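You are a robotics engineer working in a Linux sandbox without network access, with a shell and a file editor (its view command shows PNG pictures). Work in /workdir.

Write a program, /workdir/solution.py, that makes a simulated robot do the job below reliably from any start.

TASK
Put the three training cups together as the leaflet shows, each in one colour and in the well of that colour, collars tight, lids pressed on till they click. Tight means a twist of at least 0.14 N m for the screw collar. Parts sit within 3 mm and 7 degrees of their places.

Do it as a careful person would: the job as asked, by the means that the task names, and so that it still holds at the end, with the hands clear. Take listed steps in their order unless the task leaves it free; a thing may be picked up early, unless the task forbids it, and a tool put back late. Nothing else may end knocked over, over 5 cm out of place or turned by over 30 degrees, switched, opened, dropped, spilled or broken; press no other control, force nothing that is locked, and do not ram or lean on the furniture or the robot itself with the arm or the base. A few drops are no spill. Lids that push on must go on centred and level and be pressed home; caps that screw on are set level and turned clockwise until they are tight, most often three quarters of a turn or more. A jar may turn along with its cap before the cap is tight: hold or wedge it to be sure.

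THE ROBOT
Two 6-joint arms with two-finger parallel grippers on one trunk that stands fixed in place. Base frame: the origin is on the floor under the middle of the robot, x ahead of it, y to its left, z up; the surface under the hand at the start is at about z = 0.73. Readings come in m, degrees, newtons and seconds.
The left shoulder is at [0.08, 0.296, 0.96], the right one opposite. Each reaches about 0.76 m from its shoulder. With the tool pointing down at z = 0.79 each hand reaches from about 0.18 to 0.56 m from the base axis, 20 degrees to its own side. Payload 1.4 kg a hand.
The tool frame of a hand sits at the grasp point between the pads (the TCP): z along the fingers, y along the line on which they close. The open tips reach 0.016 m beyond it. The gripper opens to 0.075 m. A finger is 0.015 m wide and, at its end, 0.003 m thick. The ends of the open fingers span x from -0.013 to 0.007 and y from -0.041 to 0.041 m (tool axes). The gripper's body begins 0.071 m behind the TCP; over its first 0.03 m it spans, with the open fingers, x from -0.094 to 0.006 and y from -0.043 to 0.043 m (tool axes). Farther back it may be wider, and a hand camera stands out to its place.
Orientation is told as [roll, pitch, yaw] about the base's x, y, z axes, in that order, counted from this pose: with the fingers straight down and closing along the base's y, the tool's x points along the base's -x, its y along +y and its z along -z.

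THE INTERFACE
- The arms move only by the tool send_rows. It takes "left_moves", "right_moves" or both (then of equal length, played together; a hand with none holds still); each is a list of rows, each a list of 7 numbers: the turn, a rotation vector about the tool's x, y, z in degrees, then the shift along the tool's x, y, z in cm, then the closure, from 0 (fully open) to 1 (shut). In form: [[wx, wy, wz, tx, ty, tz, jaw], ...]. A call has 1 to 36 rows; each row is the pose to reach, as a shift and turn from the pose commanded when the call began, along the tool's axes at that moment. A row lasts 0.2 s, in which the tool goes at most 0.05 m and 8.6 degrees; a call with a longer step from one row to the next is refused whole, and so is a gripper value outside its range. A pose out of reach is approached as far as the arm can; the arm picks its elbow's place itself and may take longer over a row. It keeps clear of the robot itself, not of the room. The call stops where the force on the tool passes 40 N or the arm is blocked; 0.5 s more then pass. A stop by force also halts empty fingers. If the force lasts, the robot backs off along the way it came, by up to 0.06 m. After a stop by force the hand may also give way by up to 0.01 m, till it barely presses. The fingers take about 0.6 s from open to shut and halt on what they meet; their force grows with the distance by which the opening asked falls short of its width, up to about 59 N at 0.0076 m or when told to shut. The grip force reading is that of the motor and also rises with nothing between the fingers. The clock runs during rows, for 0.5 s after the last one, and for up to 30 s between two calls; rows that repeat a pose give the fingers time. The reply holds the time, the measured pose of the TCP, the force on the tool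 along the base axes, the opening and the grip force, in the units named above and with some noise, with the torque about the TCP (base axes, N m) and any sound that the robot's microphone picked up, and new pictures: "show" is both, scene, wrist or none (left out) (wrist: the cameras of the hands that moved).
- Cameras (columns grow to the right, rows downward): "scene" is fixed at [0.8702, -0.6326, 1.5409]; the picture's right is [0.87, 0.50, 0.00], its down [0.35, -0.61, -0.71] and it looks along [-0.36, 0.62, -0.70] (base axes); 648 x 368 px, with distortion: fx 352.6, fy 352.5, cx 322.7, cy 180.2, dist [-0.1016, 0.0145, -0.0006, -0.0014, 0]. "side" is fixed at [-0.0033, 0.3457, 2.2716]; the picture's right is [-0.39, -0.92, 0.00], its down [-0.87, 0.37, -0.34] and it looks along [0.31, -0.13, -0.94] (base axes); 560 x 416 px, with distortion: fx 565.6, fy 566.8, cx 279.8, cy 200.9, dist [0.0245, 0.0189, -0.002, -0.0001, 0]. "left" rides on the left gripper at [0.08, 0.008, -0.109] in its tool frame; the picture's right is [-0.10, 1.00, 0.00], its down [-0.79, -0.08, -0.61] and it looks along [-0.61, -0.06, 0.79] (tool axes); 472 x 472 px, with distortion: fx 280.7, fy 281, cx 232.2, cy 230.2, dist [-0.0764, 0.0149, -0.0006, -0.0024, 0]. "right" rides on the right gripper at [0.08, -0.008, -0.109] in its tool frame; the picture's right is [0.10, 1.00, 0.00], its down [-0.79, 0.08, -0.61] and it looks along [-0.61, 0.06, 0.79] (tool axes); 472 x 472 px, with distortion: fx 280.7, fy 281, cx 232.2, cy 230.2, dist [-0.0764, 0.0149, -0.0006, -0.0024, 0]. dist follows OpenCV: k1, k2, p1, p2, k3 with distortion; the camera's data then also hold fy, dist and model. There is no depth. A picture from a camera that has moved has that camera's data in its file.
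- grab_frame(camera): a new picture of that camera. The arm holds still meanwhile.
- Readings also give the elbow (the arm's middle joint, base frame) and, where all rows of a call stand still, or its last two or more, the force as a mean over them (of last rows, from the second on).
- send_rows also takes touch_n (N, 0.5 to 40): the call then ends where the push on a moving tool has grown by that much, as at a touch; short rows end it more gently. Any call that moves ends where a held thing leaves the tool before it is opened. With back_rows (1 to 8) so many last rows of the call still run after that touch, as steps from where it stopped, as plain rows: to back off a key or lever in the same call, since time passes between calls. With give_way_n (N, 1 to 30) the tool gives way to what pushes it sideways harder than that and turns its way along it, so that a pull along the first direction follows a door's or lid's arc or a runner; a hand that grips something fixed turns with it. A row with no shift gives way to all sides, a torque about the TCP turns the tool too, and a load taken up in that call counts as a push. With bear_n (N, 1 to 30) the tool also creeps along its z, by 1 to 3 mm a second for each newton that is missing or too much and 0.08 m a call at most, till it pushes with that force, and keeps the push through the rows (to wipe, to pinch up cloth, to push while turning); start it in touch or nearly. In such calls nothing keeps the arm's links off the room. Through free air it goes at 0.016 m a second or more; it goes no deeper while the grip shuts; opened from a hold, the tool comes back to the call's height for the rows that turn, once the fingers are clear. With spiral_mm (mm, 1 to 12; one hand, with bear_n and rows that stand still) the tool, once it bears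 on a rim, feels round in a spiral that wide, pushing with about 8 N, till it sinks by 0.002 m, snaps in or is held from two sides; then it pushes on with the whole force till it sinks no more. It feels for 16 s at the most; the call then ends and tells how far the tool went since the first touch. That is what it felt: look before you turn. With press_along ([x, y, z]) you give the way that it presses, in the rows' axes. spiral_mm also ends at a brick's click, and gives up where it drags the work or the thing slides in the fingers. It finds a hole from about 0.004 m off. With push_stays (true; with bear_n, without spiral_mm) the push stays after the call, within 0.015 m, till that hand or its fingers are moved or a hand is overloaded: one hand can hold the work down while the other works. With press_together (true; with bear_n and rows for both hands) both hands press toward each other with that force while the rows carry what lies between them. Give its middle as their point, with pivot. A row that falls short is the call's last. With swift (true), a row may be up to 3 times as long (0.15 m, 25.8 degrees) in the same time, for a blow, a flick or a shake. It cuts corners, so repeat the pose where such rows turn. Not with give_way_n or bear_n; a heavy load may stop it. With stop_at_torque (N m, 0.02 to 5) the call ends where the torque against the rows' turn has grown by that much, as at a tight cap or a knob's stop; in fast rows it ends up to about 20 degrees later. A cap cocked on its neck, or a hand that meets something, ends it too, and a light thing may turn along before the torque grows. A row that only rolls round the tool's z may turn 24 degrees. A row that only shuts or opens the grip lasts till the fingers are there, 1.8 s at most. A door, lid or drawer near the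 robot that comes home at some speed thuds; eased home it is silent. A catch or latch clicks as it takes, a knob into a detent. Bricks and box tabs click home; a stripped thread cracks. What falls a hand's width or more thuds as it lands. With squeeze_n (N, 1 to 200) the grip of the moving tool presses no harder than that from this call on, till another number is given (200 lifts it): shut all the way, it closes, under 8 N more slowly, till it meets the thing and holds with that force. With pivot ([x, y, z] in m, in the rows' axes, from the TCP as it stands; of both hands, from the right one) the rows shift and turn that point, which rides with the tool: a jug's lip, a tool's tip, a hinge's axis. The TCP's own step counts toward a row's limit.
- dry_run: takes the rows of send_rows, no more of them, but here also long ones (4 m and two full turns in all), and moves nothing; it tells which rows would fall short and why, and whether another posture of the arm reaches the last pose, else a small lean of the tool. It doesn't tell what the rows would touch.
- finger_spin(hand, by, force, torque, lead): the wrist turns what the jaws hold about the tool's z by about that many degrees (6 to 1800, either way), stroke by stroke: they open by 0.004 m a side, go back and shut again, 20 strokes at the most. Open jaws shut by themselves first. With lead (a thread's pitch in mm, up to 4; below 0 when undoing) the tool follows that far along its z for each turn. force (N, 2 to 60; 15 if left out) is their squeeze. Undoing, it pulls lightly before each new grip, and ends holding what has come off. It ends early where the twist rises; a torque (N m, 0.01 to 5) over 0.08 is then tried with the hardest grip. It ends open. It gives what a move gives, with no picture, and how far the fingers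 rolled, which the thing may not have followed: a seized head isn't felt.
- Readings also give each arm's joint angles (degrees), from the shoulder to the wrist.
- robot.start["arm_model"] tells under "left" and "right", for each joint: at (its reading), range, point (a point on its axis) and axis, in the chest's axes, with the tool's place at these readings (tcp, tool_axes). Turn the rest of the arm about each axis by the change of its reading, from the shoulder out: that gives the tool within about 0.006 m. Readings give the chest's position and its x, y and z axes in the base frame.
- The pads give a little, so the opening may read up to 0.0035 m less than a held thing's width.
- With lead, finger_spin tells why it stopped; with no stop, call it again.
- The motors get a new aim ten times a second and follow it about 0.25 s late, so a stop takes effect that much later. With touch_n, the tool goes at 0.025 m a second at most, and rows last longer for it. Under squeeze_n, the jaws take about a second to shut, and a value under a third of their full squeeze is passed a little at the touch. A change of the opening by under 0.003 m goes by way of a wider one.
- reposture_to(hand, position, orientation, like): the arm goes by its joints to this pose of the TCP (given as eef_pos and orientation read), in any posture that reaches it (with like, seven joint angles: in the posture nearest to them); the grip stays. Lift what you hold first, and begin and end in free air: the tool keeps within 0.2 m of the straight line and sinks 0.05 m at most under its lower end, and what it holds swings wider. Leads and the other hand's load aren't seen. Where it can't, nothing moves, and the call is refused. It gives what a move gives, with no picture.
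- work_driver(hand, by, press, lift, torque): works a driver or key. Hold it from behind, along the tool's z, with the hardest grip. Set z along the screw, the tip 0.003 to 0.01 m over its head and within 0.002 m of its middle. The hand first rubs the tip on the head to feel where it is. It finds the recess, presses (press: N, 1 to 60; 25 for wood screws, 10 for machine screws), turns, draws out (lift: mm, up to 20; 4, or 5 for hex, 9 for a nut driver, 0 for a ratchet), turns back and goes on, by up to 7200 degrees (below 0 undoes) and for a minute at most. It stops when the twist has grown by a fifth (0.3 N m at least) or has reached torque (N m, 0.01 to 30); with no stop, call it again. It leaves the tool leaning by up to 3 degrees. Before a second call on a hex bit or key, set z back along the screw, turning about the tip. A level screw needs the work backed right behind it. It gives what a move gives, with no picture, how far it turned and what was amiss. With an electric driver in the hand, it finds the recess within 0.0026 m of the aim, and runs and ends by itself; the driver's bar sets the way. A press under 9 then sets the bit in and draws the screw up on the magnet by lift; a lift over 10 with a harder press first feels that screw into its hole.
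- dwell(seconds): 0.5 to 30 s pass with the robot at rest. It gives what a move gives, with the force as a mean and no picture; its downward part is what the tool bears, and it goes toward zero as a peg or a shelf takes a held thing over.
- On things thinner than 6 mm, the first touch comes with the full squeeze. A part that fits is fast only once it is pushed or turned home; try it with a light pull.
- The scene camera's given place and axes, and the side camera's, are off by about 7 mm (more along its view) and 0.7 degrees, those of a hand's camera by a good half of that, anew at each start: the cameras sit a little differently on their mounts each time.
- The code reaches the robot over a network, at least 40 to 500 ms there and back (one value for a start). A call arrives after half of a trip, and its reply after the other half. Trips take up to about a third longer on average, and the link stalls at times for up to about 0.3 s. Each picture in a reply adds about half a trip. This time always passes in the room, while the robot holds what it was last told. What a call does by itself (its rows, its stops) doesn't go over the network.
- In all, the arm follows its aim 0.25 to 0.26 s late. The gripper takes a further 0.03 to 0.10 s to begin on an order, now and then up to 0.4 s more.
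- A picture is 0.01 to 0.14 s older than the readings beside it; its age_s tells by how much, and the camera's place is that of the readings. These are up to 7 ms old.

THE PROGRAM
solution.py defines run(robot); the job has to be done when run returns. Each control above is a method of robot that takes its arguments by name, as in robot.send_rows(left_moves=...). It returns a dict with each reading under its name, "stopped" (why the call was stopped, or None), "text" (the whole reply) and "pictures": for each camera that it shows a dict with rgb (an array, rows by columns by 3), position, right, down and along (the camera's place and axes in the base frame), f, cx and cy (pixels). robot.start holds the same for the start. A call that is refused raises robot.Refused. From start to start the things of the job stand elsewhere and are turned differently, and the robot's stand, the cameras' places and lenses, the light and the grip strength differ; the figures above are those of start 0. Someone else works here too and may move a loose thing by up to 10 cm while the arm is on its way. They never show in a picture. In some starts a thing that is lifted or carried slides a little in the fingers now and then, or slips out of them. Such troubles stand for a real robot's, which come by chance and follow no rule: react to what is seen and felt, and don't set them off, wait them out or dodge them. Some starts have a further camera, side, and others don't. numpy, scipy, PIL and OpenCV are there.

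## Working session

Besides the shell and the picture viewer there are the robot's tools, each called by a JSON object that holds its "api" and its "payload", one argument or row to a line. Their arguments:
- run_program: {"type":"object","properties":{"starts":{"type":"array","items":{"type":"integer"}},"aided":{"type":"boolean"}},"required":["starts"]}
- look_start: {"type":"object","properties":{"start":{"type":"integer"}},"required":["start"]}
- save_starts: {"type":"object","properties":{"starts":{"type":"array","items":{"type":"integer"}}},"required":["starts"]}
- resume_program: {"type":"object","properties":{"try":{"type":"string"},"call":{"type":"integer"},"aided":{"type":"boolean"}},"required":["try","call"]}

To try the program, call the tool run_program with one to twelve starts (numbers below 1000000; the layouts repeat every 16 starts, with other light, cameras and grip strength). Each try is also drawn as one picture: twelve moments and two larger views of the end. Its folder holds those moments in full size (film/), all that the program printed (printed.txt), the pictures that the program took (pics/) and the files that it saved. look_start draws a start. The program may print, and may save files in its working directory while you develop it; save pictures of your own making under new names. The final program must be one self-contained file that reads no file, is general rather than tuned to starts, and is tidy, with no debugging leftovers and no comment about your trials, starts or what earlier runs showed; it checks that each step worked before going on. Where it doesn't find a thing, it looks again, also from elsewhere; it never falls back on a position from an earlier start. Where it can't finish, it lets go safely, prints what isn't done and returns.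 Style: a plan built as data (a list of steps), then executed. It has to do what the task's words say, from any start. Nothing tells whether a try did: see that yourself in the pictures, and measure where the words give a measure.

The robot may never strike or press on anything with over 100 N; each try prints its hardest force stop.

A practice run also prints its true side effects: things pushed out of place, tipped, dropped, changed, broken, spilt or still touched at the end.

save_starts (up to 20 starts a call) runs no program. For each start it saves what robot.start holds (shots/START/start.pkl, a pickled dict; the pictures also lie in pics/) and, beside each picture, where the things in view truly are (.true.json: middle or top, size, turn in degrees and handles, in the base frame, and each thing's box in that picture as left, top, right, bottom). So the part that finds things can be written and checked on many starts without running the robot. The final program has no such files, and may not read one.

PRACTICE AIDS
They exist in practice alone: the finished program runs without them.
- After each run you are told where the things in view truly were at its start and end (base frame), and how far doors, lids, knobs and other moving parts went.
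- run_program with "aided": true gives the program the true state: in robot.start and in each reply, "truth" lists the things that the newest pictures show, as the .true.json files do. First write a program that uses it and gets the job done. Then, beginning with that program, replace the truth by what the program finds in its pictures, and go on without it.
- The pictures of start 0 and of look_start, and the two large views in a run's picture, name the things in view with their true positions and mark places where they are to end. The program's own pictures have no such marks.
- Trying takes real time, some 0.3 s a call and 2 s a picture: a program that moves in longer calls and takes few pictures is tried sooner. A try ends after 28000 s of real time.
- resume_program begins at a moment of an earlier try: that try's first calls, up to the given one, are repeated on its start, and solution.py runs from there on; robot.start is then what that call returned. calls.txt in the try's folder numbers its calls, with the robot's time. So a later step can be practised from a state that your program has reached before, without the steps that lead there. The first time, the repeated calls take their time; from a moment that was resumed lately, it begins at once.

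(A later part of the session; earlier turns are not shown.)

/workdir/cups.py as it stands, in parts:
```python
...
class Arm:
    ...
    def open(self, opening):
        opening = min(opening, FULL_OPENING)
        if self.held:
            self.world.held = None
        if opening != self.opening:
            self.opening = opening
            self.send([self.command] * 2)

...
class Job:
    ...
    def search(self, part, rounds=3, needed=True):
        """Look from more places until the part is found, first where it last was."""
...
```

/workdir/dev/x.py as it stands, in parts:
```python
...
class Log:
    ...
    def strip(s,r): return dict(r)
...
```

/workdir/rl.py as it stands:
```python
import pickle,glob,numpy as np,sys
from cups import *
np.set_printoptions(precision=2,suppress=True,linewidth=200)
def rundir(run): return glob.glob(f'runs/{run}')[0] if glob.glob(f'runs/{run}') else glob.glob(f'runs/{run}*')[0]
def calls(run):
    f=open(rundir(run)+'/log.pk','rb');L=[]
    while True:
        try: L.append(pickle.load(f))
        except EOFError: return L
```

```bash
cd /workdir && cat > vo.py <<'EOF'
import sys,glob,re
# vo.py RUN_startS from to [maxlines]
f=glob.glob(f'/workdir/runs/{sys.argv[1]}*/out.txt')[0]
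a,b=int(sys.argv[2]),int(sys.argv[3]);n=0;W=int(sys.argv[4]) if len(sys.argv)>4 else 230;last=None
for l in open(f):
    m=re.match(r'(\d+) ',l)
    if m: n=int(m.group(1))
    if a<=n<=b and 'travel' not in l and l!=last:
        l2=re.sub(r'\s+',' ',l).replace('teal ','t.').replace('yellow ','y.').replace('pink ','p.')
        l2=re.sub(r'\| \S+ \[[^\]]*\] t\S+ h\S+ UNSEEN( err\[[^\]]*\] T\S+ Y\S+)?','|U',l2)
        print(l2[:W])
    last=l
EOF
cat > so.py <<'EOF'
import sys,glob,re
# so.py RUN : short summary of each start
for f in sorted(glob.glob(f'/workdir/runs/{sys.argv[1]}*/out.txt')):
    print('##',f.split('/')[-2]);last=None;steps=[];k=0
    for l in open(f):
        l=re.sub(r'\s+',' ',l).strip()
        if '=====' in l: w=l.split();steps.append(w[3]+':'+w[0]);cur=w[3]
        elif 'PRINT' in l or 'Error' in l or 'END' in l or re.search(r'thud|crack|blocked|passed its|left the tool',l):
            t=re.sub(r'^\d+ \d+s ','',l)
            if t!=last and k<int(sys.argv[2] if len(sys.argv)>2 else 12) or 'END' in l: print('  ',l[:170]);k+=1
            last=t
    print('  ',*steps)
EOF
python3 so.py 021 8; python3 vo.py 021_start3 20 139 | head -70
```

```text
## 021_start0
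   81 202s PRINT stand the pink cup in its well: the pink cup would not go on
   148 409s PRINT put the ring on the yellow cup: the yellow ring would not go on
   174 480s PRINT put the ring on the pink cup: the pink ring would not go on
   212 580s PRINT put a spout on the teal cup: the pink ring would not go on
   224 610s PRINT put a spout on the teal cup: there is no place to put the pink ring down
   238 644s PRINT put a spout on the yellow cup: the pink ring would not go on
   260 693s PRINT put a spout on the yellow cup: the pink ring is not to be seen in the fingers
   271 722s PRINT Not done: put the ring on the pink cup
   271 722s END real 1594 cpu 75
   0:0 1:24 2:41 3:61 4:93 5:112 6:158 7:202 8:226 22:270
## 021_start3
   47 134s PRINT stand the teal cup in its well: the right arm did not get through: a pose was out of reach
   63 167s PRINT stand the yellow cup in its well: the right arm did not get through: a pose was out of reach
   97 268s PRINT put the ring on the pink cup: something is in the way of the right hand
   119 328s PRINT put the ring on the pink cup: the pink ring would not go on
   139 387s PRINT Not done: stand the teal cup in its well
   139 387s PRINT Not done: stand the yellow cup in its well
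   139 387s PRINT Not done: put the ring on the teal cup
   139 387s PRINT Not done: put the ring on the yellow cup
   139 387s END real 476 cpu 32
   0:0 1:24 2:61 3:70 6:90 22:138
## 021_start6
   159 424s PRINT put the ring on the pink cup: the pink ring would not go on
   199 525s PRINT put a spout on the teal cup: the pink ring would not go on
   213 557s PRINT put a spout on the teal cup: there is no place to put the pink ring down
   227 591s PRINT put a spout on the yellow cup: the pink ring would not go on
   266 702s PRINT Not done: put the ring on the pink cup
   266 702s PRINT Not done: put a spout on the teal cup
   266 702s PRINT Not done: put a spout on the yellow cup
   266 702s PRINT Not done: put a spout on the pink cup
   266 702s END real 1562 cpu 70
   0:0 1:48 2:65 3:86 4:103 5:122 6:142 7:187 8:215 22:265
## 021_start9
   113 268s PRINT put the ring on the yellow cup: the yellow ring would not go on
   141 336s PRINT put the ring on the pink cup: the pink ring would not go on
   171 408s PRINT put a spout on the teal cup: the left arm did not get through: a pose was out of reach
   201 471s PRINT put a spout on the yellow cup: the spout would not go on
   238 562s PRINT Not done: put the ring on the pink cup
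   238 562s PRINT Not done: put a spout on the teal cup
   238 562s PRINT Not done: put a spout on the yellow cup
   238 562s PRINT Not done: put a spout on the pink cup
   238 562s END real 985 cpu 44
   0:0 1:24 2:42 3:60 4:79 5:98 6:124 7:170 8:184 22:237
24 60s look r | 
24 60s look r +y.collar +t.lid +p.lid | 
24 60s look r +y.lid | 
24 60s look r +spout +spout | 
24 60s look r | 
24 60s look r ~y.lid | 
24 60s holder [460.7 -12.8 740.9] t0.0 h-0 q0.84/56 
24 60s t.cup [375.9 413.9 756.7] t90.3 h-176 UNSEEN err[8.0 -1.3 0.5] T90 Y-86.0 
24 60s y.cup [391.7 214.2 756.1] t90.1 h-173 UNSEEN err[7.1 -1.0 0.0] T90 Y97.0 
24 60s p.cup [591.7 326.9 741.0] t0.1 h-2 UNSEEN err[11.8 -2.0 -0.0] T0 Y133.0 
24 60s t.ring [605.8 -104.4 798.0] t0.3 h89 q0.66/113 err[5.7 -4.3 2.5] T0 Y-90.0 
24 60s y.ring [619.6 160.1 796.6] t0.6 h75 UNSEEN err[7.9 -3.9 2.1] T0 Y-105.0 
24 60s p.ring [606.2 -14.2 798.1] t0.4 h89 q0.75/74 err[6.4 -4.1 2.7] T0 Y-90.0 
24 60s spout [382.9 -107.1 733.1] t8.5 h5 q0.92/79 err[5.2 -1.9 0.9] T8 Y-171.0 
24 60s spout [374.5 -315.5 730.4] t0.4 h2 q0.96/105 err[3.4 -2.6 0.4] T0 Y56.0 
24 60s spout [348.2 -229.0 730.1] t0.0 h1 q0.93/118 err[4.2 -2.0 0.1] T0 Y-63.0 
24 60s t.collar [524.8 -209.8 741.0] t0.1 h-8 q0.86/62 err[4.8 -3.8 0.5] T0 Y57.0 
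24 60s y.collar [554.2 -386.6 741.0] t0.1 h0 q0.84/148 err[3.2 -4.6 0.5] T0 Y91.0 
24 60s p.collar [696.4 -199.2 737.5] t16.5 h-12 UNSEEN err[4.9 -4.6 0.5] T15 Y-173.0 
24 60s t.lid [640.1 -405.5 741.1] t0.0 h-65 q0.97/75 err[3.0 -5.5 0.6] T0 Y-147.0 
24 60s y.lid [525.4 -480.6 730.7] t3.7 h171 q0.94/78 err[1.4 -4.1 1.1] T0 Y43.0 
24 60s p.lid [635.4 -310.1 741.1] t0.1 h5 q0.85/33 err[4.3 -5.1 0.6] T0 Y-142.0 
24 60s ===== 1 stand the t.cup in its well real 82 cpu 13 
24 60s plan t.cup [375.9 413.9 756.7] t90.3 h-176 UNSEEN err[8.0 -1.3 0.5] T90 Y-86.0 l [310.6 408.4 760.2] q[ 21 109 -8] d0.281 lean19 b90 w52 c10.2 -> [290.0 -48.9 755.8] 
27 73s look l | t.cup [376.0 413.7 756.9] t90.4 h-176 q0.68/171 err[8.1 -1.4 0.5] T90 Y-86.0 |U 
28 78s creep [-1.7 -0.6 -0.6] [-0.1 0.3 0.1] F [-0.3, 0.3, 0.2] 
29 81s creep [-1.0 -0.1 0.3] [-0.0 0.1 0.1] F [0.9, -0.8, 0.1] 
30 84s closed 50.8 
32 87s look l | t.cup [373.5 413.5 786.0] t89.8 h-176 q0.59/130 err[7.6 -0.6 0.1] T90 Y-81.0 |U grip [1.0 0.1 1.0] [-1.2 0.4 -0.1] w50.8 
32 87s placing l [290.1 15.7 760.4] q[ 40 89 -36] d0.385 lean1 
34 95s look l | t.cup [293.5 -53.2 780.6] t91.0 h90 q0.60/130 err[7.1 -1.2 -1.3] T91 Y5.0 | holder [461.1 -13.1 740.9] t0.0 h-0 q0.78/61 err[6.1 -3.1 0.4] T0 Y-90.0 grip [1.1 0.1 0.9] [-2.3 0.5 -0.1] w50.8 
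35 99s creep free [-0.8 0.9 -1.3] [0.2 0.1 0.0] F [-0.7, -0.4, 0.0] 
35 99s let go 
38 104s look l | t.cup [290.2 -50.4 756.4] t90.1 h90 q0.65/171 err[7.3 -1.4 0.3] T90 Y0.0 | holder [461.3 -13.1 740.9] t0.0 h-0 q0.77/70 err[6.3 -3.1 0.4] T0 Y-90.0 
38 104s plan t.cup [290.2 -50.4 756.4] t90.1 h90 q0.65/171 err[7.3 -1.4 0.3] T90 Y0.0 r [290.2 13.2 760.5] q[ 63 98 -28] d0.456 lean15 b75 w52 c2.0 -> [462.1 81.9 748.4] 
41 117s look r | t.cup [289.0 -51.0 755.1] t89.6 h89 q0.80/128 err[6.5 -2.0 -0.6] T90 Y0.0 | holder [461.5 -13.4 740.9] t0.0 h-0 q0.95/46 err[6.5 -3.4 0.4] T0 Y-90.0 
42 122s creep [0.3 -1.6 -0.7] [-0.2 0.1 -0.2] F [-0.4, -1.0, -0.6] 
43 124s creep [0.3 -0.8 -0.2] [-0.2 0.0 -0.1] F [-0.4, -1.0, 0.1] 
44 128s closed 50.7 
46 131s look r | t.cup [288.9 -52.8 780.7] t89.8 h90 q0.79/99 err[8.3 -1.8 -0.1] T91 Y3.0 |U grip [1.3 -0.1 2.9] [1.4 -0.2 0.2] w50.7 
46 131s placing r [457.9 76.9 814.0] q[-61 87 -1] d0.310 lean75 
47 134s !! right hand out of reach, approached as far as the arm can: row 7 (row 7: joint 4 at its end (1 is at the shoulder); short by 0.025 m and 0.0 degrees) 
47 134s PRINT stand the t.cup in its well: the right arm did not get through: a pose was out of reach 
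48 136s !! right hand out of reach, approached as far as the arm can: row 3 (row 3: joint 4 at its end (1 is at the shoulder); short by 0.008 m and 0.0 degrees) 
48 136s placing r [457.9 76.9 814.0] q[-61 87 -1] d0.310 lean75 
49 137s !! right hand out of reach, approached as far as the arm can: row 1 (row 1: joint 4 at its end (1 is at the shoulder); short by 0.005 m and 0.0 degrees) 
49 137s PRINT stand the t.cup in its well: the right arm did not get through: a pose was out of reach 
50 139s !! right hand out of reach, approached as far as the arm can: row 3 (row 3: joint 4 at its end (1 is at the shoulder); short by 0.008 m and 0.0 degrees) 
50 139s placing r [457.9 76.9 814.0] q[-61 87 -1] d0.310 lean75 
51 140s !! right hand out of reach, approached as far as the arm can: row 1 (row 1: joint 4 at its end (1 is at the shoulder); short by 0.005 m and 0.0 degrees) 
51 140s PRINT stand the t.cup in its well: the right arm did not get through: a pose was out of reach 
52 142s !! right hand out of reach, approached as far as the arm can: row 3 (row 3: joint 4 at its end (1 is at the shoulder); short by 0.008 m and 0.0 degrees) 
52 142s placing r [457.9 76.9 814.0] q[-61 87 -1] d0.310 lean75 
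53 143s !! right hand out of reach, approached as far as the arm can: row 1 (row 1: joint 4 at its end (1 is at the shoulder); short by 0.005 m and 0.0 degrees) 
53 143s PRINT stand the t.cup in its well: the right arm did not get through: a pose was out of reach 
54 145s !! right hand out of reach, approached as far as the arm can: row 3 (row 3: joint 4 at its end (1 is at the shoulder); short by 0.008 m and 0.0 degrees) 
54 145s placing r [290.3 16.8 762.3] q[ 66 96 -29] d0.464 lean15 
56 149s look r | t.cup [292.3 -45.0 783.6] t88.8 h90 q0.78/98 err[8.3 -3.0 -1.3] T90 Y-2.0 |U grip [1.3 -0.2 3.0] [3.5 -0.1 0.7] w50.7 
57 152s creep free [-1.9 -1.2 -6.4] [-0.7 0.5 -0.0] F [-0.6, -0.5, 0.4] 
58 155s creep [-1.7 -1.2 -3.7] [-0.8 0.5 0.1] F [0.9, 1.9, -0.3] 
58 155s let go 
61 160s look r | t.cup [288.0 -47.1 755.2] t89.7 h89 q0.82/130 err[6.5 -2.1 -0.5] T90 Y0.0 | holder [461.6 -13.3 741.0] t0.0 h-0 q0.94/45 err[6.6 -3.3 0.5] T0 Y-90.0 
61 160s ===== 2 stand the y.cup in its well real 174 cpu 18 
61 160s plan y.cup [392.8 213.7 756.0] t90.1 h-173 UNSEEN err[8.2 -1.5 -0.1] T90 Y97.0 r [325.8 205.1 758.3] q[ 40 119 55] d0.489 lean35 b55 w52 c4.6 -> [461.6 -13.3 748.4] 
63 167s !! right hand out of reach, approached as far as the arm can: row 16 (row 16: the arm would meet the robot's body; short by 0.006 m and 1.0 degrees) 
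63 167s PRINT stand the y.cup in its well: the right arm did not get through: a pose was out of reach 
64 169s plan y.cup [392.8 213.7 756.0] t90.1 h-173 UNSEEN err[8.2 -1.5 -0.1] T90 Y97.0 r [325.8 205.1 758.3] q[ 40 119 55] d0.489 lean35 b55 w52 c4.6 -> [461.6 -13.3 748.4] 
65 172s !! right hand out of reach, approached as far as the arm can: row 5 (row 5: the arm would meet the robot's body; short by 0.014 m and 0.0 degrees) 
65 172s PRINT stand the y.cup in its well: the right arm did not get through: a pose was out of reach 
66 174s plan y.cup [392.8 213.7 756.0] t90.1 h-173 UNSEEN err[8.2 -1.5 -0.1] T90 Y97.0 r [325.8 205.1 758.3] q[ 40 119 55] d0.489 lean35 b55 w52 c4.6 -> [461.6 -13.3 748.4] 
```

```bash
cd /workdir && grep travel runs/021_start3/out.txt | sed -n '12,30p'; ls runs/021_start3 runs/021_start3/film; python3 vo.py 021_start3 86 139 | head -60
```

```text
21 54s     travel r [327.6 -333.5 929.7] q[55 90  0] d0.330 lean10 [-1.8 1.6 -0.4]
23 59s     travel r [314.8 -147.1 929.7] q[55 90  0] d0.351 lean10 [-0.8 -0.2 -0.8]
25 69s     travel r [280.0 -520.0 980.0] q[67 90  0] d0.394 lean10 [-1.7 0.0 0.7]
26 72s     travel l [311.4 392.2 807.5] q[ 33 109  -4] d0.290 lean19 [-3.9 -0.6 -3.9]
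33 94s     travel l [290.1 15.7 778.4] q[ 43  89 -36] d0.387 lean1 [-3.5 3.1 -5.7]
39 110s     travel l [280.0 520.0 980.0] q[67 90  0] d0.394 lean10 [-0.5 -0.3 4.3]
40 116s     travel r [289.3 26.3 808.8] q[ 73  98 -28] d0.472 lean15 [0.5 -1.3 -3.7]
55 148s     travel r [290.3 16.8 780.3] q[ 69  96 -29] d0.466 lean15 [-2.2 -3.7 -11.3]
71 191s     travel r [280.0 -520.0 980.0] q[67 90  0] d0.394 lean10 [-4.6 1.8 2.8]
73 197s     travel l [564.2 327.8 851.0] q[27 87 -4] d0.421 lean30 [-2.5 -1.4 -9.3]
80 218s     travel l [459.8 -106.9 851.2] q[39 87 -5] d0.483 lean30 [-0.7 -1.2 -6.7]
91 248s     travel l [280.0 520.0 980.0] q[67 90  0] d0.394 lean10 [-1.6 -0.6 0.5]
92 254s     travel r [571.2 -24.0 841.6] q[ 19 100  12] d0.452 lean40 [-2.9 -0.2 1.9]
99 274s     travel r [571.2 -24.1 841.7] q[ 20 100  12] d0.452 lean40 [-1.6 2.9 18.6]
108 299s     travel r [459.9 -108.6 864.9] q[ 3 99 11] d0.321 lean41 [-0.9 -0.2 -1.1]
121 332s     travel r [459.1 -110.1 865.0] q[ 3 99 11] d0.320 lean41 [-0.6 0.1 -0.8]
130 357s     travel r [458.6 -110.3 864.4] q[-1 99 10] d0.310 lean44 [0.7 1.6 -2.0]
139 387s     travel r [280.0 -520.0 980.0] q[67 90  0] d0.394 lean10 [-3.6 -1.8 -7.0]
runs/021_start3:
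calls.txt
film
film.png
log.pk
out.txt
pics
printed.txt
solution.py
w

runs/021_start3/film:
00_0s.png
01_20s.png
02_46s.png
03_78s.png
04_100s.png
05_125s.png
06_152s.png
07_182s.png
08_218s.png
09_280s.png
10_337s.png
11_387s.png
86 231s creep free [-0.1 0.3 0.2] [-0.1 -0.1 0.1] F [1.3, -1.0, -0.3] 
87 234s creep free [-0.8 -0.6 -3.5] [0.0 -0.1 0.1] F [1.5, -2.0, 1.0] 
87 234s let go 
90 240s look l | p.cup [461.1 -107.9 747.9] t1.1 h-45 q0.74/124 err[6.5 -2.7 -0.1] T0 Y81.0 | holder [462.1 -13.2 740.9] t0.0 h-1 q0.62/47 err[7.1 -3.2 0.4] T0 Y-90.0 
90 240s ===== 6 put the ring on the p.cup real 258 cpu 23 
90 240s plan p.ring [607.4 -14.7 797.9] t0.4 h89 q0.78/73 err[7.6 -4.7 2.4] T0 Y-90.0 r [602.6 -16.0 803.5] q[ 20 100 12] d0.477 lean40 b40 w56 c1.0 -> [461.1 -108.2 828.2] 
93 256s look r | p.ring [607.5 -14.8 798.0] t0.4 h89 q0.73/126 err[7.6 -4.7 2.5] T0 Y-90.0 |U 
94 260s creep [-2.9 0.4 8.0] [0.4 -0.3 -0.0] F [0.5, 0.5, 0.4] 
95 263s creep [-1.2 0.4 12.2] [0.5 -0.6 -0.1] F [0.6, -0.4, -0.1] 
96 266s creep [-0.1 2.4 13.4] [0.8 -1.0 -0.1] F [-0.6, -0.6, 0.3] 
97 268s creep [0.7 1.2 13.2] [0.7 -0.9 -0.3] F [-2.2, -1.9, -0.2] 
97 268s PRINT put the ring on the p.cup: something is in the way of the right hand 
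98 271s plan p.ring [607.5 -14.8 798.0] t0.4 h89 q0.73/126 err[7.6 -4.7 2.5] T0 Y-90.0 r [602.6 -16.0 803.6] q[ 21 100 12] d0.477 lean40 b40 w56 c1.0 -> [461.2 -108.2 828.2] 
100 275s look r | p.ring [607.4 -14.8 798.0] t0.3 h89 q0.69/126 err[7.5 -4.7 2.5] T0 Y-90.0 |U 
101 279s creep [-2.4 0.8 7.3] [0.4 -0.2 -0.1] F [1.4, 1.3, -0.3] 
102 282s creep [-0.1 1.2 11.4] [0.6 -0.7 -0.1] F [-2.5, -1.7, 0.3] 
103 285s creep [-0.6 1.3 8.4] [0.6 -0.6 -0.1] F [-1.7, 0.0, -0.8] 
104 288s creep [-0.8 0.0 5.1] [0.3 -0.3 -0.1] F [0.0, 1.0, 0.1] 
105 290s closed 54.4 
107 293s look r | p.ring [602.3 -17.1 815.9] t2.9 h90 q0.60/132 err[4.2 -5.6 2.4] T1 Y-90.0 |U grip [-0.3 -0.0 -6.2] [-0.3 1.5 -0.8] w54.4 
107 293s placing r [459.9 -108.6 828.9] q[-5 99 11] d0.310 lean41 
109 300s look r | p.ring [462.8 -106.2 866.6] t1.2 h89 q0.74/119 err[4.3 -4.0 1.1] T2 Y-91.0 | p.cup [461.3 -109.0 748.1] t0.3 h-45 q0.75/90 err[6.5 -3.2 0.1] T0 Y81.0 grip [-1.5 -0.0 -5.4] [-0.1 0.6 -0.4] w54.4 
110 304s creep [1.5 1.3 5.8] [0.3 -0.5 -0.2] F [-0.2, 0.7, 0.5] 
111 305s look r | p.ring [459.8 -111.4 844.6] t1.0 h90 q0.68/74 err[3.5 -4.6 1.1] T0 Y-90.0 | p.cup [461.3 -109.3 748.2] t0.3 h-45 q0.72/56 err[5.5 -3.5 0.2] T0 Y81.0 grip [-0.8 -0.1 -5.6] [-0.3 1.0 -0.7] w54.4 
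112 308s creep [1.4 1.3 4.9] [0.2 -0.6 -0.1] F [0.5, -0.6, -0.2] 
113 309s look r | p.ring [460.0 -111.0 846.1] t1.0 h90 q0.65/75 err[3.6 -4.1 0.6] T0 Y-91.0 | p.cup [461.3 -109.4 748.2] t0.3 h-44 q0.72/53 err[6.4 -3.6 0.2] T0 Y82.0 grip [-0.7 -0.2 -5.7] [-0.5 1.4 -0.8] w54.4 
114 312s creep [0.6 1.7 3.9] [0.3 -0.4 0.1] F [0.5, -0.5, -0.7] 
115 313s look r | p.ring [461.6 -111.8 847.7] t0.4 h89 q0.57/89 err[3.5 -3.9 1.2] T1 Y-91.0 | p.cup [461.2 -109.4 748.2] t0.3 h-44 q0.74/65 err[6.3 -3.6 0.2] T0 Y82.0 grip [-1.0 -0.2 -5.4] [-0.2 1.3 -0.5] w54.4 
116 317s creep free [-5.4 -1.4 -5.9] [-0.3 1.5 0.2] F [-0.3, -0.9, 1.3] 
117 321s creep pace free [-6.8 -2.3 -6.0] [-0.5 1.9 0.2] F [1.0, -0.3, 1.6] 
118 325s creep pace free [-6.6 -2.0 -5.9] [-0.4 1.9 0.2] F [0.3, 0.0, 0.8] 
119 328s creep [0.5 0.3 3.0] [0.2 -0.1 0.1] F [-1.4, 0.0, 0.1] 
119 328s PRINT put the ring on the p.cup: the p.ring would not go on 
120 330s placing r [459.1 -110.1 829.0] q[-4 99 11] d0.309 lean41 
122 333s look r | p.ring [462.2 -109.8 865.3] t0.6 h88 q0.62/118 err[5.9 -3.9 0.8] T3 Y-91.0 | p.cup [461.1 -109.4 748.2] t0.3 h-44 q0.76/90 err[5.3 -3.5 0.2] T0 Y80.0 grip [-1.7 0.0 -5.1] [0.6 1.9 0.4] w54.4 
123 337s creep [-0.1 -0.3 1.2] [0.0 -0.0 -0.2] F [-0.3, 0.4, -0.4] 
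124 338s look r | p.ring [461.6 -109.2 850.1] t1.7 h90 q0.70/88 err[5.0 -4.3 0.6] T2 Y-89.0 | p.cup [461.1 -109.4 748.2] t0.3 h-44 q0.76/57 err[5.3 -3.4 0.2] T0 Y80.0 grip [-1.8 0.0 -5.3] [0.3 3.6 0.0] w54.4 
125 341s creep free [-5.7 -1.6 -5.8] [-0.5 1.6 0.4] F [-0.4, 0.1, 0.8] 
126 345s creep pace free [-6.1 -1.9 -5.8] [-0.5 1.6 0.2] F [-0.9, 0.3, 0.6] 
127 350s creep pace free [-6.1 -1.4 -5.7] [-0.7 1.4 0.1] F [-0.7, -0.7, 1.6] 
128 353s creep [-0.0 0.3 2.0] [0.2 -0.1 0.0] F [0.0, -0.3, -0.6] 
128 353s PRINT put the ring on the p.cup: the p.ring would not go on 
129 355s placing r [458.6 -110.3 828.4] q[-9 99 10] d0.299 lean44 
131 358s look r | p.ring [460.6 -111.2 866.4] t1.6 h90 q0.68/106 err[5.0 -4.4 0.9] T2 Y-90.0 | p.cup [461.1 -109.3 748.2] t0.3 h-44 q0.73/93 err[5.4 -4.3 0.2] T0 Y80.0 grip [-2.0 0.0 -5.4] [-0.0 5.0 -0.3] w54.4 
132 362s creep [1.3 0.7 1.3] [0.1 -0.2 -0.1] F [-1.5, -0.2, -0.8] 
133 363s look r | p.ring [460.5 -110.0 850.0] t0.9 h90 q0.76/77 err[5.1 -4.1 1.5] T1 Y-90.0 | p.cup [461.1 -109.3 748.2] t0.3 h-44 q0.73/56 err[5.4 -4.3 0.2] T0 Y80.0 grip [-2.0 -0.0 -5.4] [-0.1 5.7 -0.4] w54.4 
134 366s creep free [-4.5 -1.4 -5.8] [-0.5 1.3 0.0] F [1.1, -0.3, 1.2] 
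135 370s creep pace free [-5.3 -2.0 -6.1] [-0.6 1.5 0.3] F [1.0, 0.2, 0.8] 
136 375s creep pace free [-5.5 -2.5 -6.0] [-0.5 1.5 0.1] F [-0.4, -0.3, 1.1] 
137 378s creep [0.4 0.4 1.0] [0.1 -0.2 -0.1] F [0.2, 0.2, -0.9] 
137 378s PRINT put the ring on the p.cup: the p.ring would not go on 
138 380s placing None 
138 380s ===== 22 take the hands away real 469 cpu 32 
139 387s PRINT Not done: stand the t.cup in its well 
139 387s PRINT Not done: stand the y.cup in its well 
139 387s PRINT Not done: put the ring on the t.cup 
139 387s PRINT Not done: put the ring on the y.cup 
139 387s PRINT Not done: put the ring on the p.cup 
139 387s PRINT Not done: put a spout on the t.cup 
139 387s PRINT Not done: put a spout on the y.cup 
```

View /workdir/runs/021_start3/film.png

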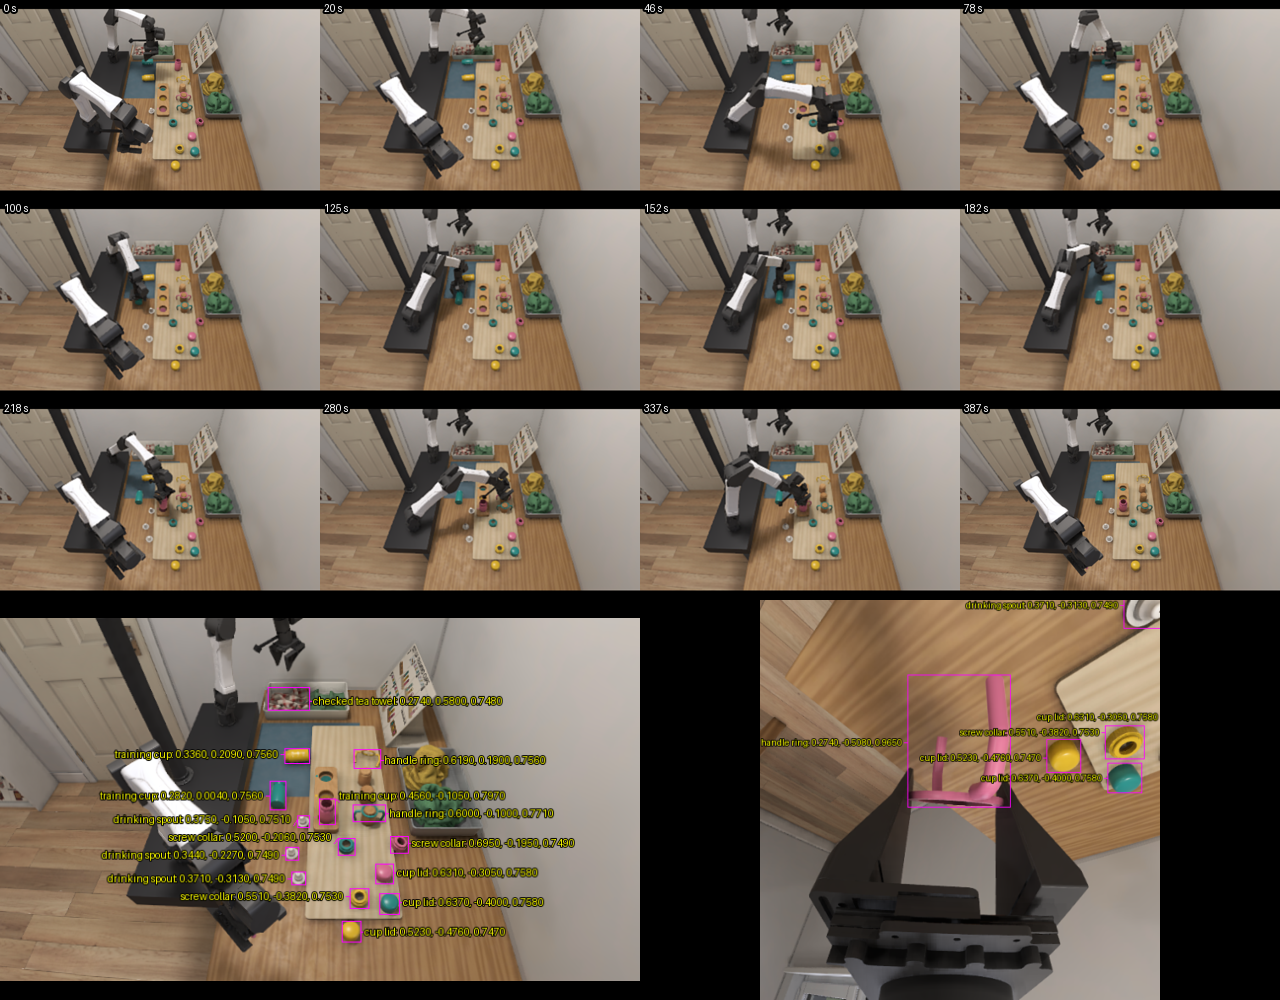

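```bash
cd /workdir && python3 vo.py 021_start6 103 161 200 | grep -v "placing\|closed"; python3 vo.py 021_start9 104 203 200 | grep -v "closed" | awk 'NR<22 || (NR>24 && NR<40) || NR>75'
```

```text
103 256s look l | p.cup [452.3 -156.4 747.8] t0.6 h-47 q0.64/129 err[-2.4 -2.8 -0.2] T0 Y-172.0 |U 
103 256s ===== 4 put the ring on the t.cup real 320 cpu 36 
103 256s plan t.ring [359.2 -244.0 783.8] t0.5 h5 q0.90/178 err[-3.7 -2.1 0.3] T0 Y6.0 r [356.0 -242.5 790.9] q[ 14 102 36] d0.258 lean20 b20 w56 c0.6 -> [453.9 33.0 828.3] 
106 273s look r | t.ring [359.1 -243.8 783.8] t0.4 h5 q0.90/208 err[-3.8 -2.0 0.3] T0 Y6.0 |U 
107 279s creep [-2.0 -0.8 -0.7] [-0.0 0.3 -0.1] F [0.5, 0.0, -0.5] 
108 282s creep [-1.5 -0.5 -0.8] [-0.2 0.1 -0.1] F [0.1, 0.1, -0.9] 
109 284s creep [-1.0 -0.4 -0.3] [-0.2 0.2 -0.0] F [-0.6, -0.2, 0.2] 
112 290s look r | t.ring [356.9 -242.8 813.3] t1.1 h5 q0.90/168 err[-3.6 -1.9 0.8] T2 Y6.0 |U grip [1.2 0.1 0.2] [0.2 0.9 0.1] w56.1 
114 298s look r | t.ring [457.1 31.4 873.3] t0.9 h89 q0.90/159 err[-2.5 -2.6 1.8] T1 Y89.0 | t.cup [453.6 32.6 748.3] t0.1 h16 q0.80/115 err[-2.3 -1.4 0.3] T0 Y-93.0 grip [1.3 0.1 0.1] [0.2 1.0 0.0] w
115 301s creep [-0.9 -0.6 -1.6] [0.0 0.2 0.1] F [-1.5, -1.0, -0.1] 
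116 302s look r | t.ring [454.0 33.9 852.7] t0.2 h90 q0.90/148 err[-2.9 -2.1 2.2] T0 Y90.0 | t.cup [453.7 32.5 748.3] t0.1 h16 q0.77/106 err[-2.2 -1.4 0.3] T0 Y-93.0 grip [1.3 0.1 0.1] [0.2 1.1 -0.1] 
117 305s creep free [-1.4 -1.3 -3.5] [-0.4 0.6 0.1] F [-1.2, -0.3, -0.2] 
118 309s creep pace free [0.4 1.0 1.0] [0.1 -0.2 0.2] F [-1.1, -1.4, -0.6] 
119 312s creep free [-1.6 -1.0 -1.5] [-0.3 0.4 -0.1] F [1.0, 1.0, -0.4] 
119 312s let go 
122 316s look r | t.ring [456.0 33.6 828.6] t0.2 h89 q0.83/112 err[-0.9 -2.5 2.1] T0 Y90.0 | t.cup [454.9 32.9 748.4] t0.1 h16 q0.82/97 err[-1.0 -2.0 0.4] T0 Y-92.0 
122 316s ===== 5 put the ring on the y.cup real 410 cpu 46 
122 316s plan y.ring [654.4 90.9 790.7] t7.5 h141 q0.84/107 err[0.1 -3.0 2.4] T7 Y-38.0 l [649.4 92.4 796.0] q[13 92 12] d0.472 lean44 b45 w56 c1.0 -> [453.1 -63.3 828.2] 
126 329s look l | y.ring [654.4 90.7 790.7] t7.5 h141 q0.82/199 err[0.2 -3.2 2.4] T7 Y-38.0 |U 
127 333s creep [-0.7 -0.4 -3.7] [0.2 0.4 0.1] F [-3.6, 1.9, 0.9] 
128 336s creep [-0.0 -0.3 2.8] [0.0 -0.2 0.1] F [2.8, -0.8, 0.3] 
131 341s look l | y.ring [648.6 92.9 812.8] t8.4 h138 q0.67/155 err[0.1 -1.6 3.5] T9 Y-41.0 |U grip [-2.5 -0.2 -5.0] [2.7 -5.4 1.4] w56.0 
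133 348s look l | y.ring [455.7 -63.9 872.6] t1.0 h90 q0.62/151 err[-2.0 -2.2 2.1] T1 Y-90.0 | y.cup [452.9 -63.1 748.2] t0.4 h-31 q0.59/131 err[-2.1 -2.3 0.2] T0 Y-38.0 grip [-2.4 -0.2 -5.4] [2.8 -5.
134 352s creep [0.2 0.0 -1.4] [0.2 0.2 -0.2] F [-1.3, 0.6, 0.1] 
135 353s look l | y.ring [452.0 -64.0 852.5] t0.7 h90 q0.63/140 err[-1.8 -2.3 2.0] T1 Y-90.0 | y.cup [452.7 -63.0 748.2] t0.4 h-31 q0.61/94 err[-2.2 -2.4 0.2] T0 Y-38.0 grip [-2.3 -0.2 -5.4] [2.6 -6.1
136 358s creep free [-1.5 1.6 -4.7] [0.3 0.5 0.1] F [0.5, -0.2, 1.7] 
137 361s creep pace free [-1.4 1.0 -4.5] [0.4 0.6 -0.0] F [-0.5, 0.5, 0.3] 
138 366s creep pace free [0.8 -0.4 1.2] [-0.3 -0.1 0.1] F [0.5, 0.8, -0.5] 
139 368s creep free [-0.6 0.4 -2.7] [0.2 0.4 -0.2] F [-0.2, 1.0, -0.9] 
139 368s let go 
142 373s look l | y.ring [453.0 -63.0 828.6] t0.9 h88 q0.63/117 err[-1.6 -2.1 2.1] T0 Y-92.0 | y.cup [452.8 -62.2 748.1] t0.5 h-31 q0.63/94 err[-2.1 -1.6 0.1] T0 Y-39.0 
142 373s ===== 6 put the ring on the p.cup real 491 cpu 53 
142 373s plan p.ring [598.5 -63.5 798.2] t0.6 h89 q0.61/102 err[-1.3 -3.4 2.7] T0 Y-90.0 r [595.3 -66.5 804.6] q[ 38 79 -20] d0.491 lean31 b30 w56 c1.3 -> [451.7 -156.7 828.5] 
146 388s look r | p.ring [598.4 -63.3 798.2] t0.6 h90 q0.69/136 err[-1.3 -3.2 2.7] T0 Y-90.0 |U 
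147 392s creep [-1.2 0.4 -2.5] [-0.1 0.5 -0.1] F [-3.2, -1.1, -0.1] 
148 394s creep [-0.4 -0.7 -0.9] [0.0 0.0 -0.0] F [0.1, 0.0, -0.2] 
151 400s look r | p.ring [595.2 -64.1 821.3] t1.0 h90 q0.81/154 err[-1.2 -4.4 3.8] T1 Y-90.0 |U grip [1.5 0.0 -0.4] [-0.1 0.5 -0.1] w54.4 
153 405s look r | p.ring [451.6 -154.1 869.6] t0.6 h89 q0.84/154 err[-3.1 -3.1 2.1] T0 Y-90.0 | p.cup [452.0 -156.5 748.5] t0.2 h-47 q0.74/112 err[-3.1 -2.7 0.5] T0 Y-172.0 grip [1.6 0.0 -0.5] [-0.0 0
154 409s creep [0.1 -0.2 -1.0] [0.0 0.1 0.0] F [-1.3, -0.2, -0.4] 
155 410s look r | p.ring [451.8 -156.7 852.3] t0.2 h90 q0.84/138 err[-3.1 -2.7 1.8] T0 Y-90.0 | p.cup [451.9 -156.5 748.5] t0.2 h-47 q0.75/102 err[-3.1 -2.7 0.5] T0 Y-172.0 grip [1.6 0.0 -0.5] [-0.2 0
156 413s creep free [-2.7 -1.5 -6.9] [-0.5 0.9 -0.2] F [-1.6, -0.3, 1.6] 
157 416s creep pace free [-4.9 -1.7 -6.9] [-0.6 1.2 -0.0] F [-1.0, -0.3, 3.5] 
158 421s creep pace free [-5.2 -2.0 -7.1] [-0.8 1.4 0.2] F [-1.0, 0.5, 1.9] 
159 424s creep [0.3 0.5 1.1] [-0.0 -0.1 -0.1] F [-0.4, -0.8, -1.4] 
159 424s PRINT put the ring on the p.cup: the p.ring would not go on 
105 242s look l | y.ring [631.5 313.1 788.7] t58.5 h141 q0.82/152 err[3.5 0.5 1.9] T59 Y153.0 |U grip [0.2 -0.0 2.1] [0.3 0.5 -0.6] w56.2 
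105 242s placing l [457.5 138.6 838.7] q[60 86 74] d0.439 lean4 
107 251s look l | y.ring [460.5 138.8 871.6] t1.4 h-87 q0.83/134 err[1.9 0.4 1.1] T2 Y-86.0 | y.cup [457.9 139.1 748.6] t0.2 h-30 q0.82/108 err[2.9 -0.1 0.6] T0 Y6.0 grip [1.9 -0.0 2.8] [0.8 0.7 -4.0]
108 254s creep [0.4 0.3 -0.2] [0.1 0.1 -0.1] F [-0.6, -0.3, 0.3] 
109 254s look l | y.ring [457.7 137.8 851.9] t0.2 h-89 q0.80/129 err[2.8 -0.2 1.4] T0 Y-89.0 | y.cup [457.9 139.0 748.6] t0.2 h-30 q0.80/94 err[2.9 -0.1 0.6] T0 Y6.0 grip [1.9 -0.0 2.6] [0.9 0.6 -4.7]
110 258s creep free [-1.3 1.5 -6.5] [0.6 0.4 0.1] F [-0.5, 0.3, 2.5] 
111 261s creep pace free [-1.2 1.0 -6.4] [0.7 0.4 0.1] F [-0.2, -0.8, 1.6] 
112 266s creep pace free [-1.4 1.4 -6.5] [0.7 0.4 0.2] F [1.4, -1.6, 1.2] 
113 268s creep [0.4 0.2 0.6] [-0.1 0.0 0.2] F [0.2, -0.3, -0.2] 
113 268s PRINT put the ring on the y.cup: the y.ring would not go on 
114 270s placing l [458.6 139.6 839.1] q[62 86 70] d0.445 lean4 
116 272s look l | y.ring [458.1 138.6 862.7] t0.7 h-90 q0.84/133 err[3.1 -0.1 1.2] T2 Y-90.0 | y.cup [457.9 139.0 748.6] t0.2 h-29 q0.76/108 err[2.9 -0.1 0.6] T0 Y7.0 grip [1.9 -0.1 2.3] [0.8 -0.1 -4.
117 275s creep [-0.4 -1.1 0.4] [-0.0 -0.0 0.1] F [-1.3, 0.6, 0.3] 
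118 276s look l | y.ring [458.7 139.9 851.3] t0.4 h-90 q0.79/128 err[2.7 0.1 1.8] T1 Y-90.0 | y.cup [457.9 139.0 748.6] t0.1 h-29 q0.79/97 err[2.8 -0.1 0.6] T0 Y7.0 grip [2.0 -0.1 2.1] [0.7 -0.4 -4.7]
119 279s creep free [-1.5 0.7 -6.0] [0.7 0.8 -0.2] F [-1.0, -0.1, 0.0] 
120 283s creep pace free [-1.3 0.2 -1.8] [0.1 0.1 -0.1] F [-0.6, 1.4, 0.5] 
121 285s creep free [-0.8 -0.1 -1.2] [0.2 0.2 -0.0] F [-0.8, 0.0, -0.1] 
121 285s let go 
124 290s look l | y.ring [458.6 139.5 828.9] t0.3 h-90 q0.84/99 err[2.7 0.5 2.4] T0 Y-90.0 | y.cup [458.4 139.6 748.6] t0.1 h-29 q0.80/76 err[3.4 0.6 0.6] T0 Y8.0 
124 290s ===== 6 put the ring on the p.cup real 399 cpu 26 
124 290s plan p.ring [343.9 230.3 784.0] t0.2 h171 q0.85/190 err[2.9 0.2 0.5] T0 Y171.0 l [341.1 229.2 791.4] q[19 99 35] d0.264 lean15 b15 w56 c0.6 -> [458.0 44.8 828.4] 
131 308s placing l [454.2 51.1 836.0] q[ 42 79 -28] d0.432 lean19 
133 315s look l | p.ring [462.0 46.9 873.6] t1.4 h91 q0.89/152 err[2.6 -0.0 2.1] T2 Y91.0 | p.cup [457.7 45.1 748.4] t0.1 h-30 q0.72/111 err[2.6 -0.1 0.4] T0 Y-101.0 grip [-3.5 0.3 1.8] [-2.0 4.5 0.1]
134 318s creep [1.0 -0.6 -1.3] [-0.2 -0.1 -0.0] F [-1.2, 1.0, -1.3] 
135 318s look l | p.ring [455.8 44.8 852.5] t0.3 h90 q0.88/144 err[1.8 1.0 2.0] T1 Y90.0 | p.cup [457.6 45.3 748.4] t0.2 h-30 q0.70/100 err[2.6 0.1 0.4] T0 Y-101.0 grip [-3.6 0.2 1.8] [-2.3 4.6 0.2] w
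136 321s creep [-0.1 -0.1 0.7] [0.2 0.0 -0.0] F [0.4, -0.4, 0.4] 
137 322s look l | p.ring [457.5 44.5 850.6] t0.1 h90 q0.87/143 err[2.5 0.5 2.1] T1 Y90.0 | p.cup [457.6 45.4 748.4] t0.2 h-30 q0.70/101 err[2.6 0.2 0.4] T0 Y-101.0 grip [-3.7 0.2 1.9] [-2.4 4.7 0.2] w
138 325s creep free [-2.4 2.5 -7.0] [0.7 0.6 0.1] F [-0.9, 0.8, 0.1] 
139 329s creep pace free [-2.3 2.9 -7.0] [0.7 0.8 -0.0] F [-2.2, 0.7, 1.1] 
140 333s creep pace free [-2.9 2.4 -7.0] [0.9 0.9 -0.0] F [-1.1, 1.2, 0.6] 
141 336s creep [-0.0 0.5 0.2] [-0.1 -0.1 0.1] F [-0.4, 0.0, 0.2] 
141 336s PRINT put the ring on the p.cup: the p.ring would not go on 
142 338s placing l [453.9 51.8 836.1] q[ 42 78 -28] d0.432 lean20 
144 340s look l | p.ring [457.6 44.3 862.5] t1.4 h90 q0.89/150 err[2.3 0.8 2.0] T2 Y90.0 | p.cup [457.7 45.5 748.5] t0.2 h-31 q0.70/109 err[2.7 0.3 0.5] T0 Y-100.0 grip [-3.6 0.2 1.9] [-2.5 5.7 0.3] w
145 343s creep [-0.2 0.4 0.2] [0.1 0.1 0.1] F [-1.2, 0.1, 0.0] 
146 344s look l | p.ring [458.1 45.3 851.4] t0.3 h90 q0.88/145 err[2.1 0.5 1.9] T1 Y90.0 | p.cup [457.7 45.7 748.4] t0.3 h-31 q0.72/101 err[2.7 0.4 0.4] T0 Y-100.0 grip [-3.6 0.2 1.9] [-2.6 6.1 0.3] w
175 412s !! left hand out of reach, approached as far as the arm can: row 1 (row 1: joint 4 at its end (1 is at the shoulder); short by 0.007 m and 0.0 degrees) 
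175 412s PRINT put a spout on the t.cup: the left arm did not get through: a pose was out of reach 
176 413s !! left hand out of reach, approached as far as the arm can: row 2 (row 2: joint 4 at its end (1 is at the shoulder); short by 0.005 m and 0.0 degrees) 
176 413s placing l [453.0 242.3 835.4] q[ 30 72 -37] d0.356 lean25 
177 414s !! left hand out of reach, approached as far as the arm can: row 1 (row 1: joint 4 at its end (1 is at the shoulder); short by 0.007 m and 0.0 degrees) 
177 414s PRINT put a spout on the t.cup: the left arm did not get through: a pose was out of reach 
178 415s !! left hand out of reach, approached as far as the arm can: row 2 (row 2: joint 4 at its end (1 is at the shoulder); short by 0.005 m and 0.0 degrees) 
178 415s placing None 
178 415s placing l [286.1 184.6 764.8] q[ 51 124 -7] d0.354 lean43 
180 419s look l | p.ring [294.8 184.6 777.8] t64.6 h90 q0.89/166 err[1.7 0.7 0.3] T65 Y89.0 |U grip [-3.4 0.2 1.8] [-2.8 10.6 0.3] w56.5 
181 422s creep free [-1.7 -2.0 -2.8] [0.2 0.1 0.6] F [0.6, 0.2, -0.2] 
181 422s let go 
184 426s look l | p.ring [290.8 190.2 756.3] t65.0 h89 q0.89/207 err[2.3 0.4 0.9] T65 Y89.0 |U 
184 426s ===== 8 put a spout on the y.cup real 667 cpu 38 
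184 426s plan spout [368.1 -34.1 730.3] t0.2 h-1 UNSEEN err[3.0 -0.0 0.3] T0 Y71.0 l [364.8 -30.8 770.3] q[22 91 1] d0.392 lean20 b20 w16 c0.0 -> [458.1 140.3 840.3] 
187 434s look l | spout [368.3 -34.1 730.3] t0.2 h-1 q0.79/125 err[3.2 -0.1 0.3] T0 Y71.0 |U 
188 438s creep [0.4 -1.5 -4.9] [0.1 0.4 0.5] F [-1.2, 2.5, 0.5] 
189 440s creep [0.0 -1.9 -2.8] [-0.1 0.1 0.3] F [-0.8, -0.4, -0.4] 
190 443s creep [-0.4 0.2 -2.3] [0.1 0.3 0.5] F [-0.3, 0.0, -0.5] 
193 448s look l | spout [364.5 -28.3 758.7] t0.5 h-3 q0.75/99 err[1.4 1.6 1.7] T1 Y71.0 |U grip [2.8 0.2 0.3] [0.7 -0.4 2.5] w14.8 
193 448s placing l [456.6 141.1 881.5] q[41 88 -5] d0.402 lean20 
195 454s look l | spout [457.3 140.6 864.6] t0.3 h17 q0.80/99 err[0.4 2.6 2.6] T1 Y89.0 | y.cup [458.2 140.6 748.7] t0.1 h-29 q0.72/52 err[3.2 1.5 0.7] T0 Y8.0 grip [3.0 0.3 0.2] [-0.0 -0.5 0.6] w14.8
196 457s creep [-0.5 -0.5 -2.0] [-0.0 -0.3 0.4] F [-0.3, 0.6, 0.1] 
197 458s look l | spout [459.1 141.4 853.9] t0.2 h16 q0.79/100 err[0.2 2.4 2.9] T1 Y87.0 | y.cup [458.1 140.5 748.7] t0.1 h-29 q0.75/45 err[3.2 1.5 0.7] T0 Y8.0 grip [2.8 0.3 0.4] [-0.3 -0.4 -0.3] w14
198 461s creep free [-5.1 1.7 -9.5] [0.6 1.2 -0.0] F [1.0, -0.3, 3.0] 
199 464s creep pace free [-4.3 1.4 -9.1] [0.4 1.1 0.3] F [-1.1, -0.1, 0.6] 
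200 468s creep pace free [-4.9 1.8 -9.1] [0.5 1.2 0.3] F [-0.9, 0.1, 1.7] 
201 471s creep [0.1 -1.0 -0.9] [-0.1 -0.2 0.0] F [-1.8, -0.3, -0.7] 
201 471s PRINT put a spout on the y.cup: the spout would not go on 
202 473s placing l [456.6 140.8 881.6] q[41 92 6] d0.403 lean20 
```

```bash
cd /workdir && python3 - <<'EOF'
from rl import *
L=calls('021_start3')
for n,k,r in L:
    if n in (46,47): print(n,r['text'][:1500].split('truth')[0],[x for x in r if x not in ('text','truth')],'\n')
EOF
```

```text
46 time_s: 130.8
left_eef_pos: [0.2731, 0.5207, 0.9752]
left_orientation: [1.3, -7.9, 43.6]
left_contact_force: [0.8, 0.2, -0.5]
left_mean force: [0.07, 0.03, -0.27]
left_wrist_torque: [0.0, -0.01, -0.02]
left_gripper_width: 0.0649
left_grip_force: 0.1
left_joint angles: [-45.2, 9.8, 0.0, 94.2, 68.1, 91.0, -1.6]
left_elbow: [0.1067, 0.3457, 1.2175]
right_eef_pos: [0.2808, 0.018, 0.7855]
right_orientation: [0.9, 14.2, 92.8]
right_contact_force: [-0.1, 0.1, -0.8]
right_mean force: [0.08, -0.22, -1.2]
right_wrist_torque: [0.01, 0.01, 0.02]
right_gripper_width: 0.0507
right_grip_force: 15.0
right_joint angles: [61.4, 56.7, 0.0, 69.6, 66.4, 96.6, -30.5]
right_elbow: [0.1765, -0.0893, 1.1062]
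right joints allow a turn about the tool's z of: [150.0, -90.0]
chest position: [-0.0, 0.0, 0.96]
chest axes: [[1.0, 0.0, 0.0], [0.0, 1.0, 0.0], [0.0, 0.0, 1.0]] ['stopped', 'time_s', 'left_eef_pos', 'left_orientation', 'left_contact_force', 'left_mean force', 'left_wrist_torque', 'left_gripper_width', 'left_grip_force', 'left_joint angles', 'left_elbow', 'right_eef_pos', 'right_orientation', 'right_contact_force', 'right_mean force', 'right_wrist_torque', 'right_gripper_width', 'right_grip_force', 'right_joint angles', 'right_elbow', "right joints allow a turn about the tool's z of", 'chest position', 'chest axes', 'pictures'] 

47 time_s: 134.0
left_eef_pos: [0.2732, 0.5204, 0.9755]
left_orientation: [1.3, -7.9, 43.6]
left_contact_force: [0.0, 0.2, -1.8]
left_wrist_torque: [0.0, -0.01, 0.0]
left_gripper_width: 0.0649
left_grip_force: 0.1
left_joint angles: [-45.2, 9.8, 0.0, 94.2, 68.1, 91.0, -1.6]
left_elbow: [0.1067, 0.3457, 1.2175]
right_eef_pos: [0.2809, 0.0182, 0.9021]
right_orientation: [0.8, 14.0, 92.8]
right_contact_force: [-0.8, -0.2, -1.3]
right_wrist_torque: [0.01, 0.02, 0.0]
right_gripper_width: 0.0507
right_grip_force: 15.2
right_joint angles: [61.4, 49.6, 0.0, 55.5, 87.4, 96.6, -30.6]
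right_elbow: [0.1655, -0.1056, 1.1325]
right hand out of reach, approached as far as the arm can: row 7 (row 7: joint 4 at its end (1 is at the shoulder); short by 0.025 m and 0.0 degrees)
right joints allow a turn about the tool's z of: [10.0, -90.0]
chest position: [-0.0, 0.0, 0.96]
chest axes: [[1.0, 0.0, 0.0], [0.0, 1.0, 0.0], [0.0, 0.0, 1.0]] ['stopped', 'time_s', 'left_eef_pos', 'left_orientation', 'left_contact_force', 'left_wrist_torque', 'left_gripper_width', 'left_grip_force', 'left_joint angles', 'left_elbow', 'right_eef_pos', 'right_orientation', 'right_contact_force', 'right_wrist_torque', 'right_gripper_width', 'right_grip_force', 'right_joint angles', 'right_elbow', 'right hand out of reach, approached as far as the arm can', "right joints allow a turn about the tool's z of", 'chest position', 'chest axes', 'pictures'] 
```

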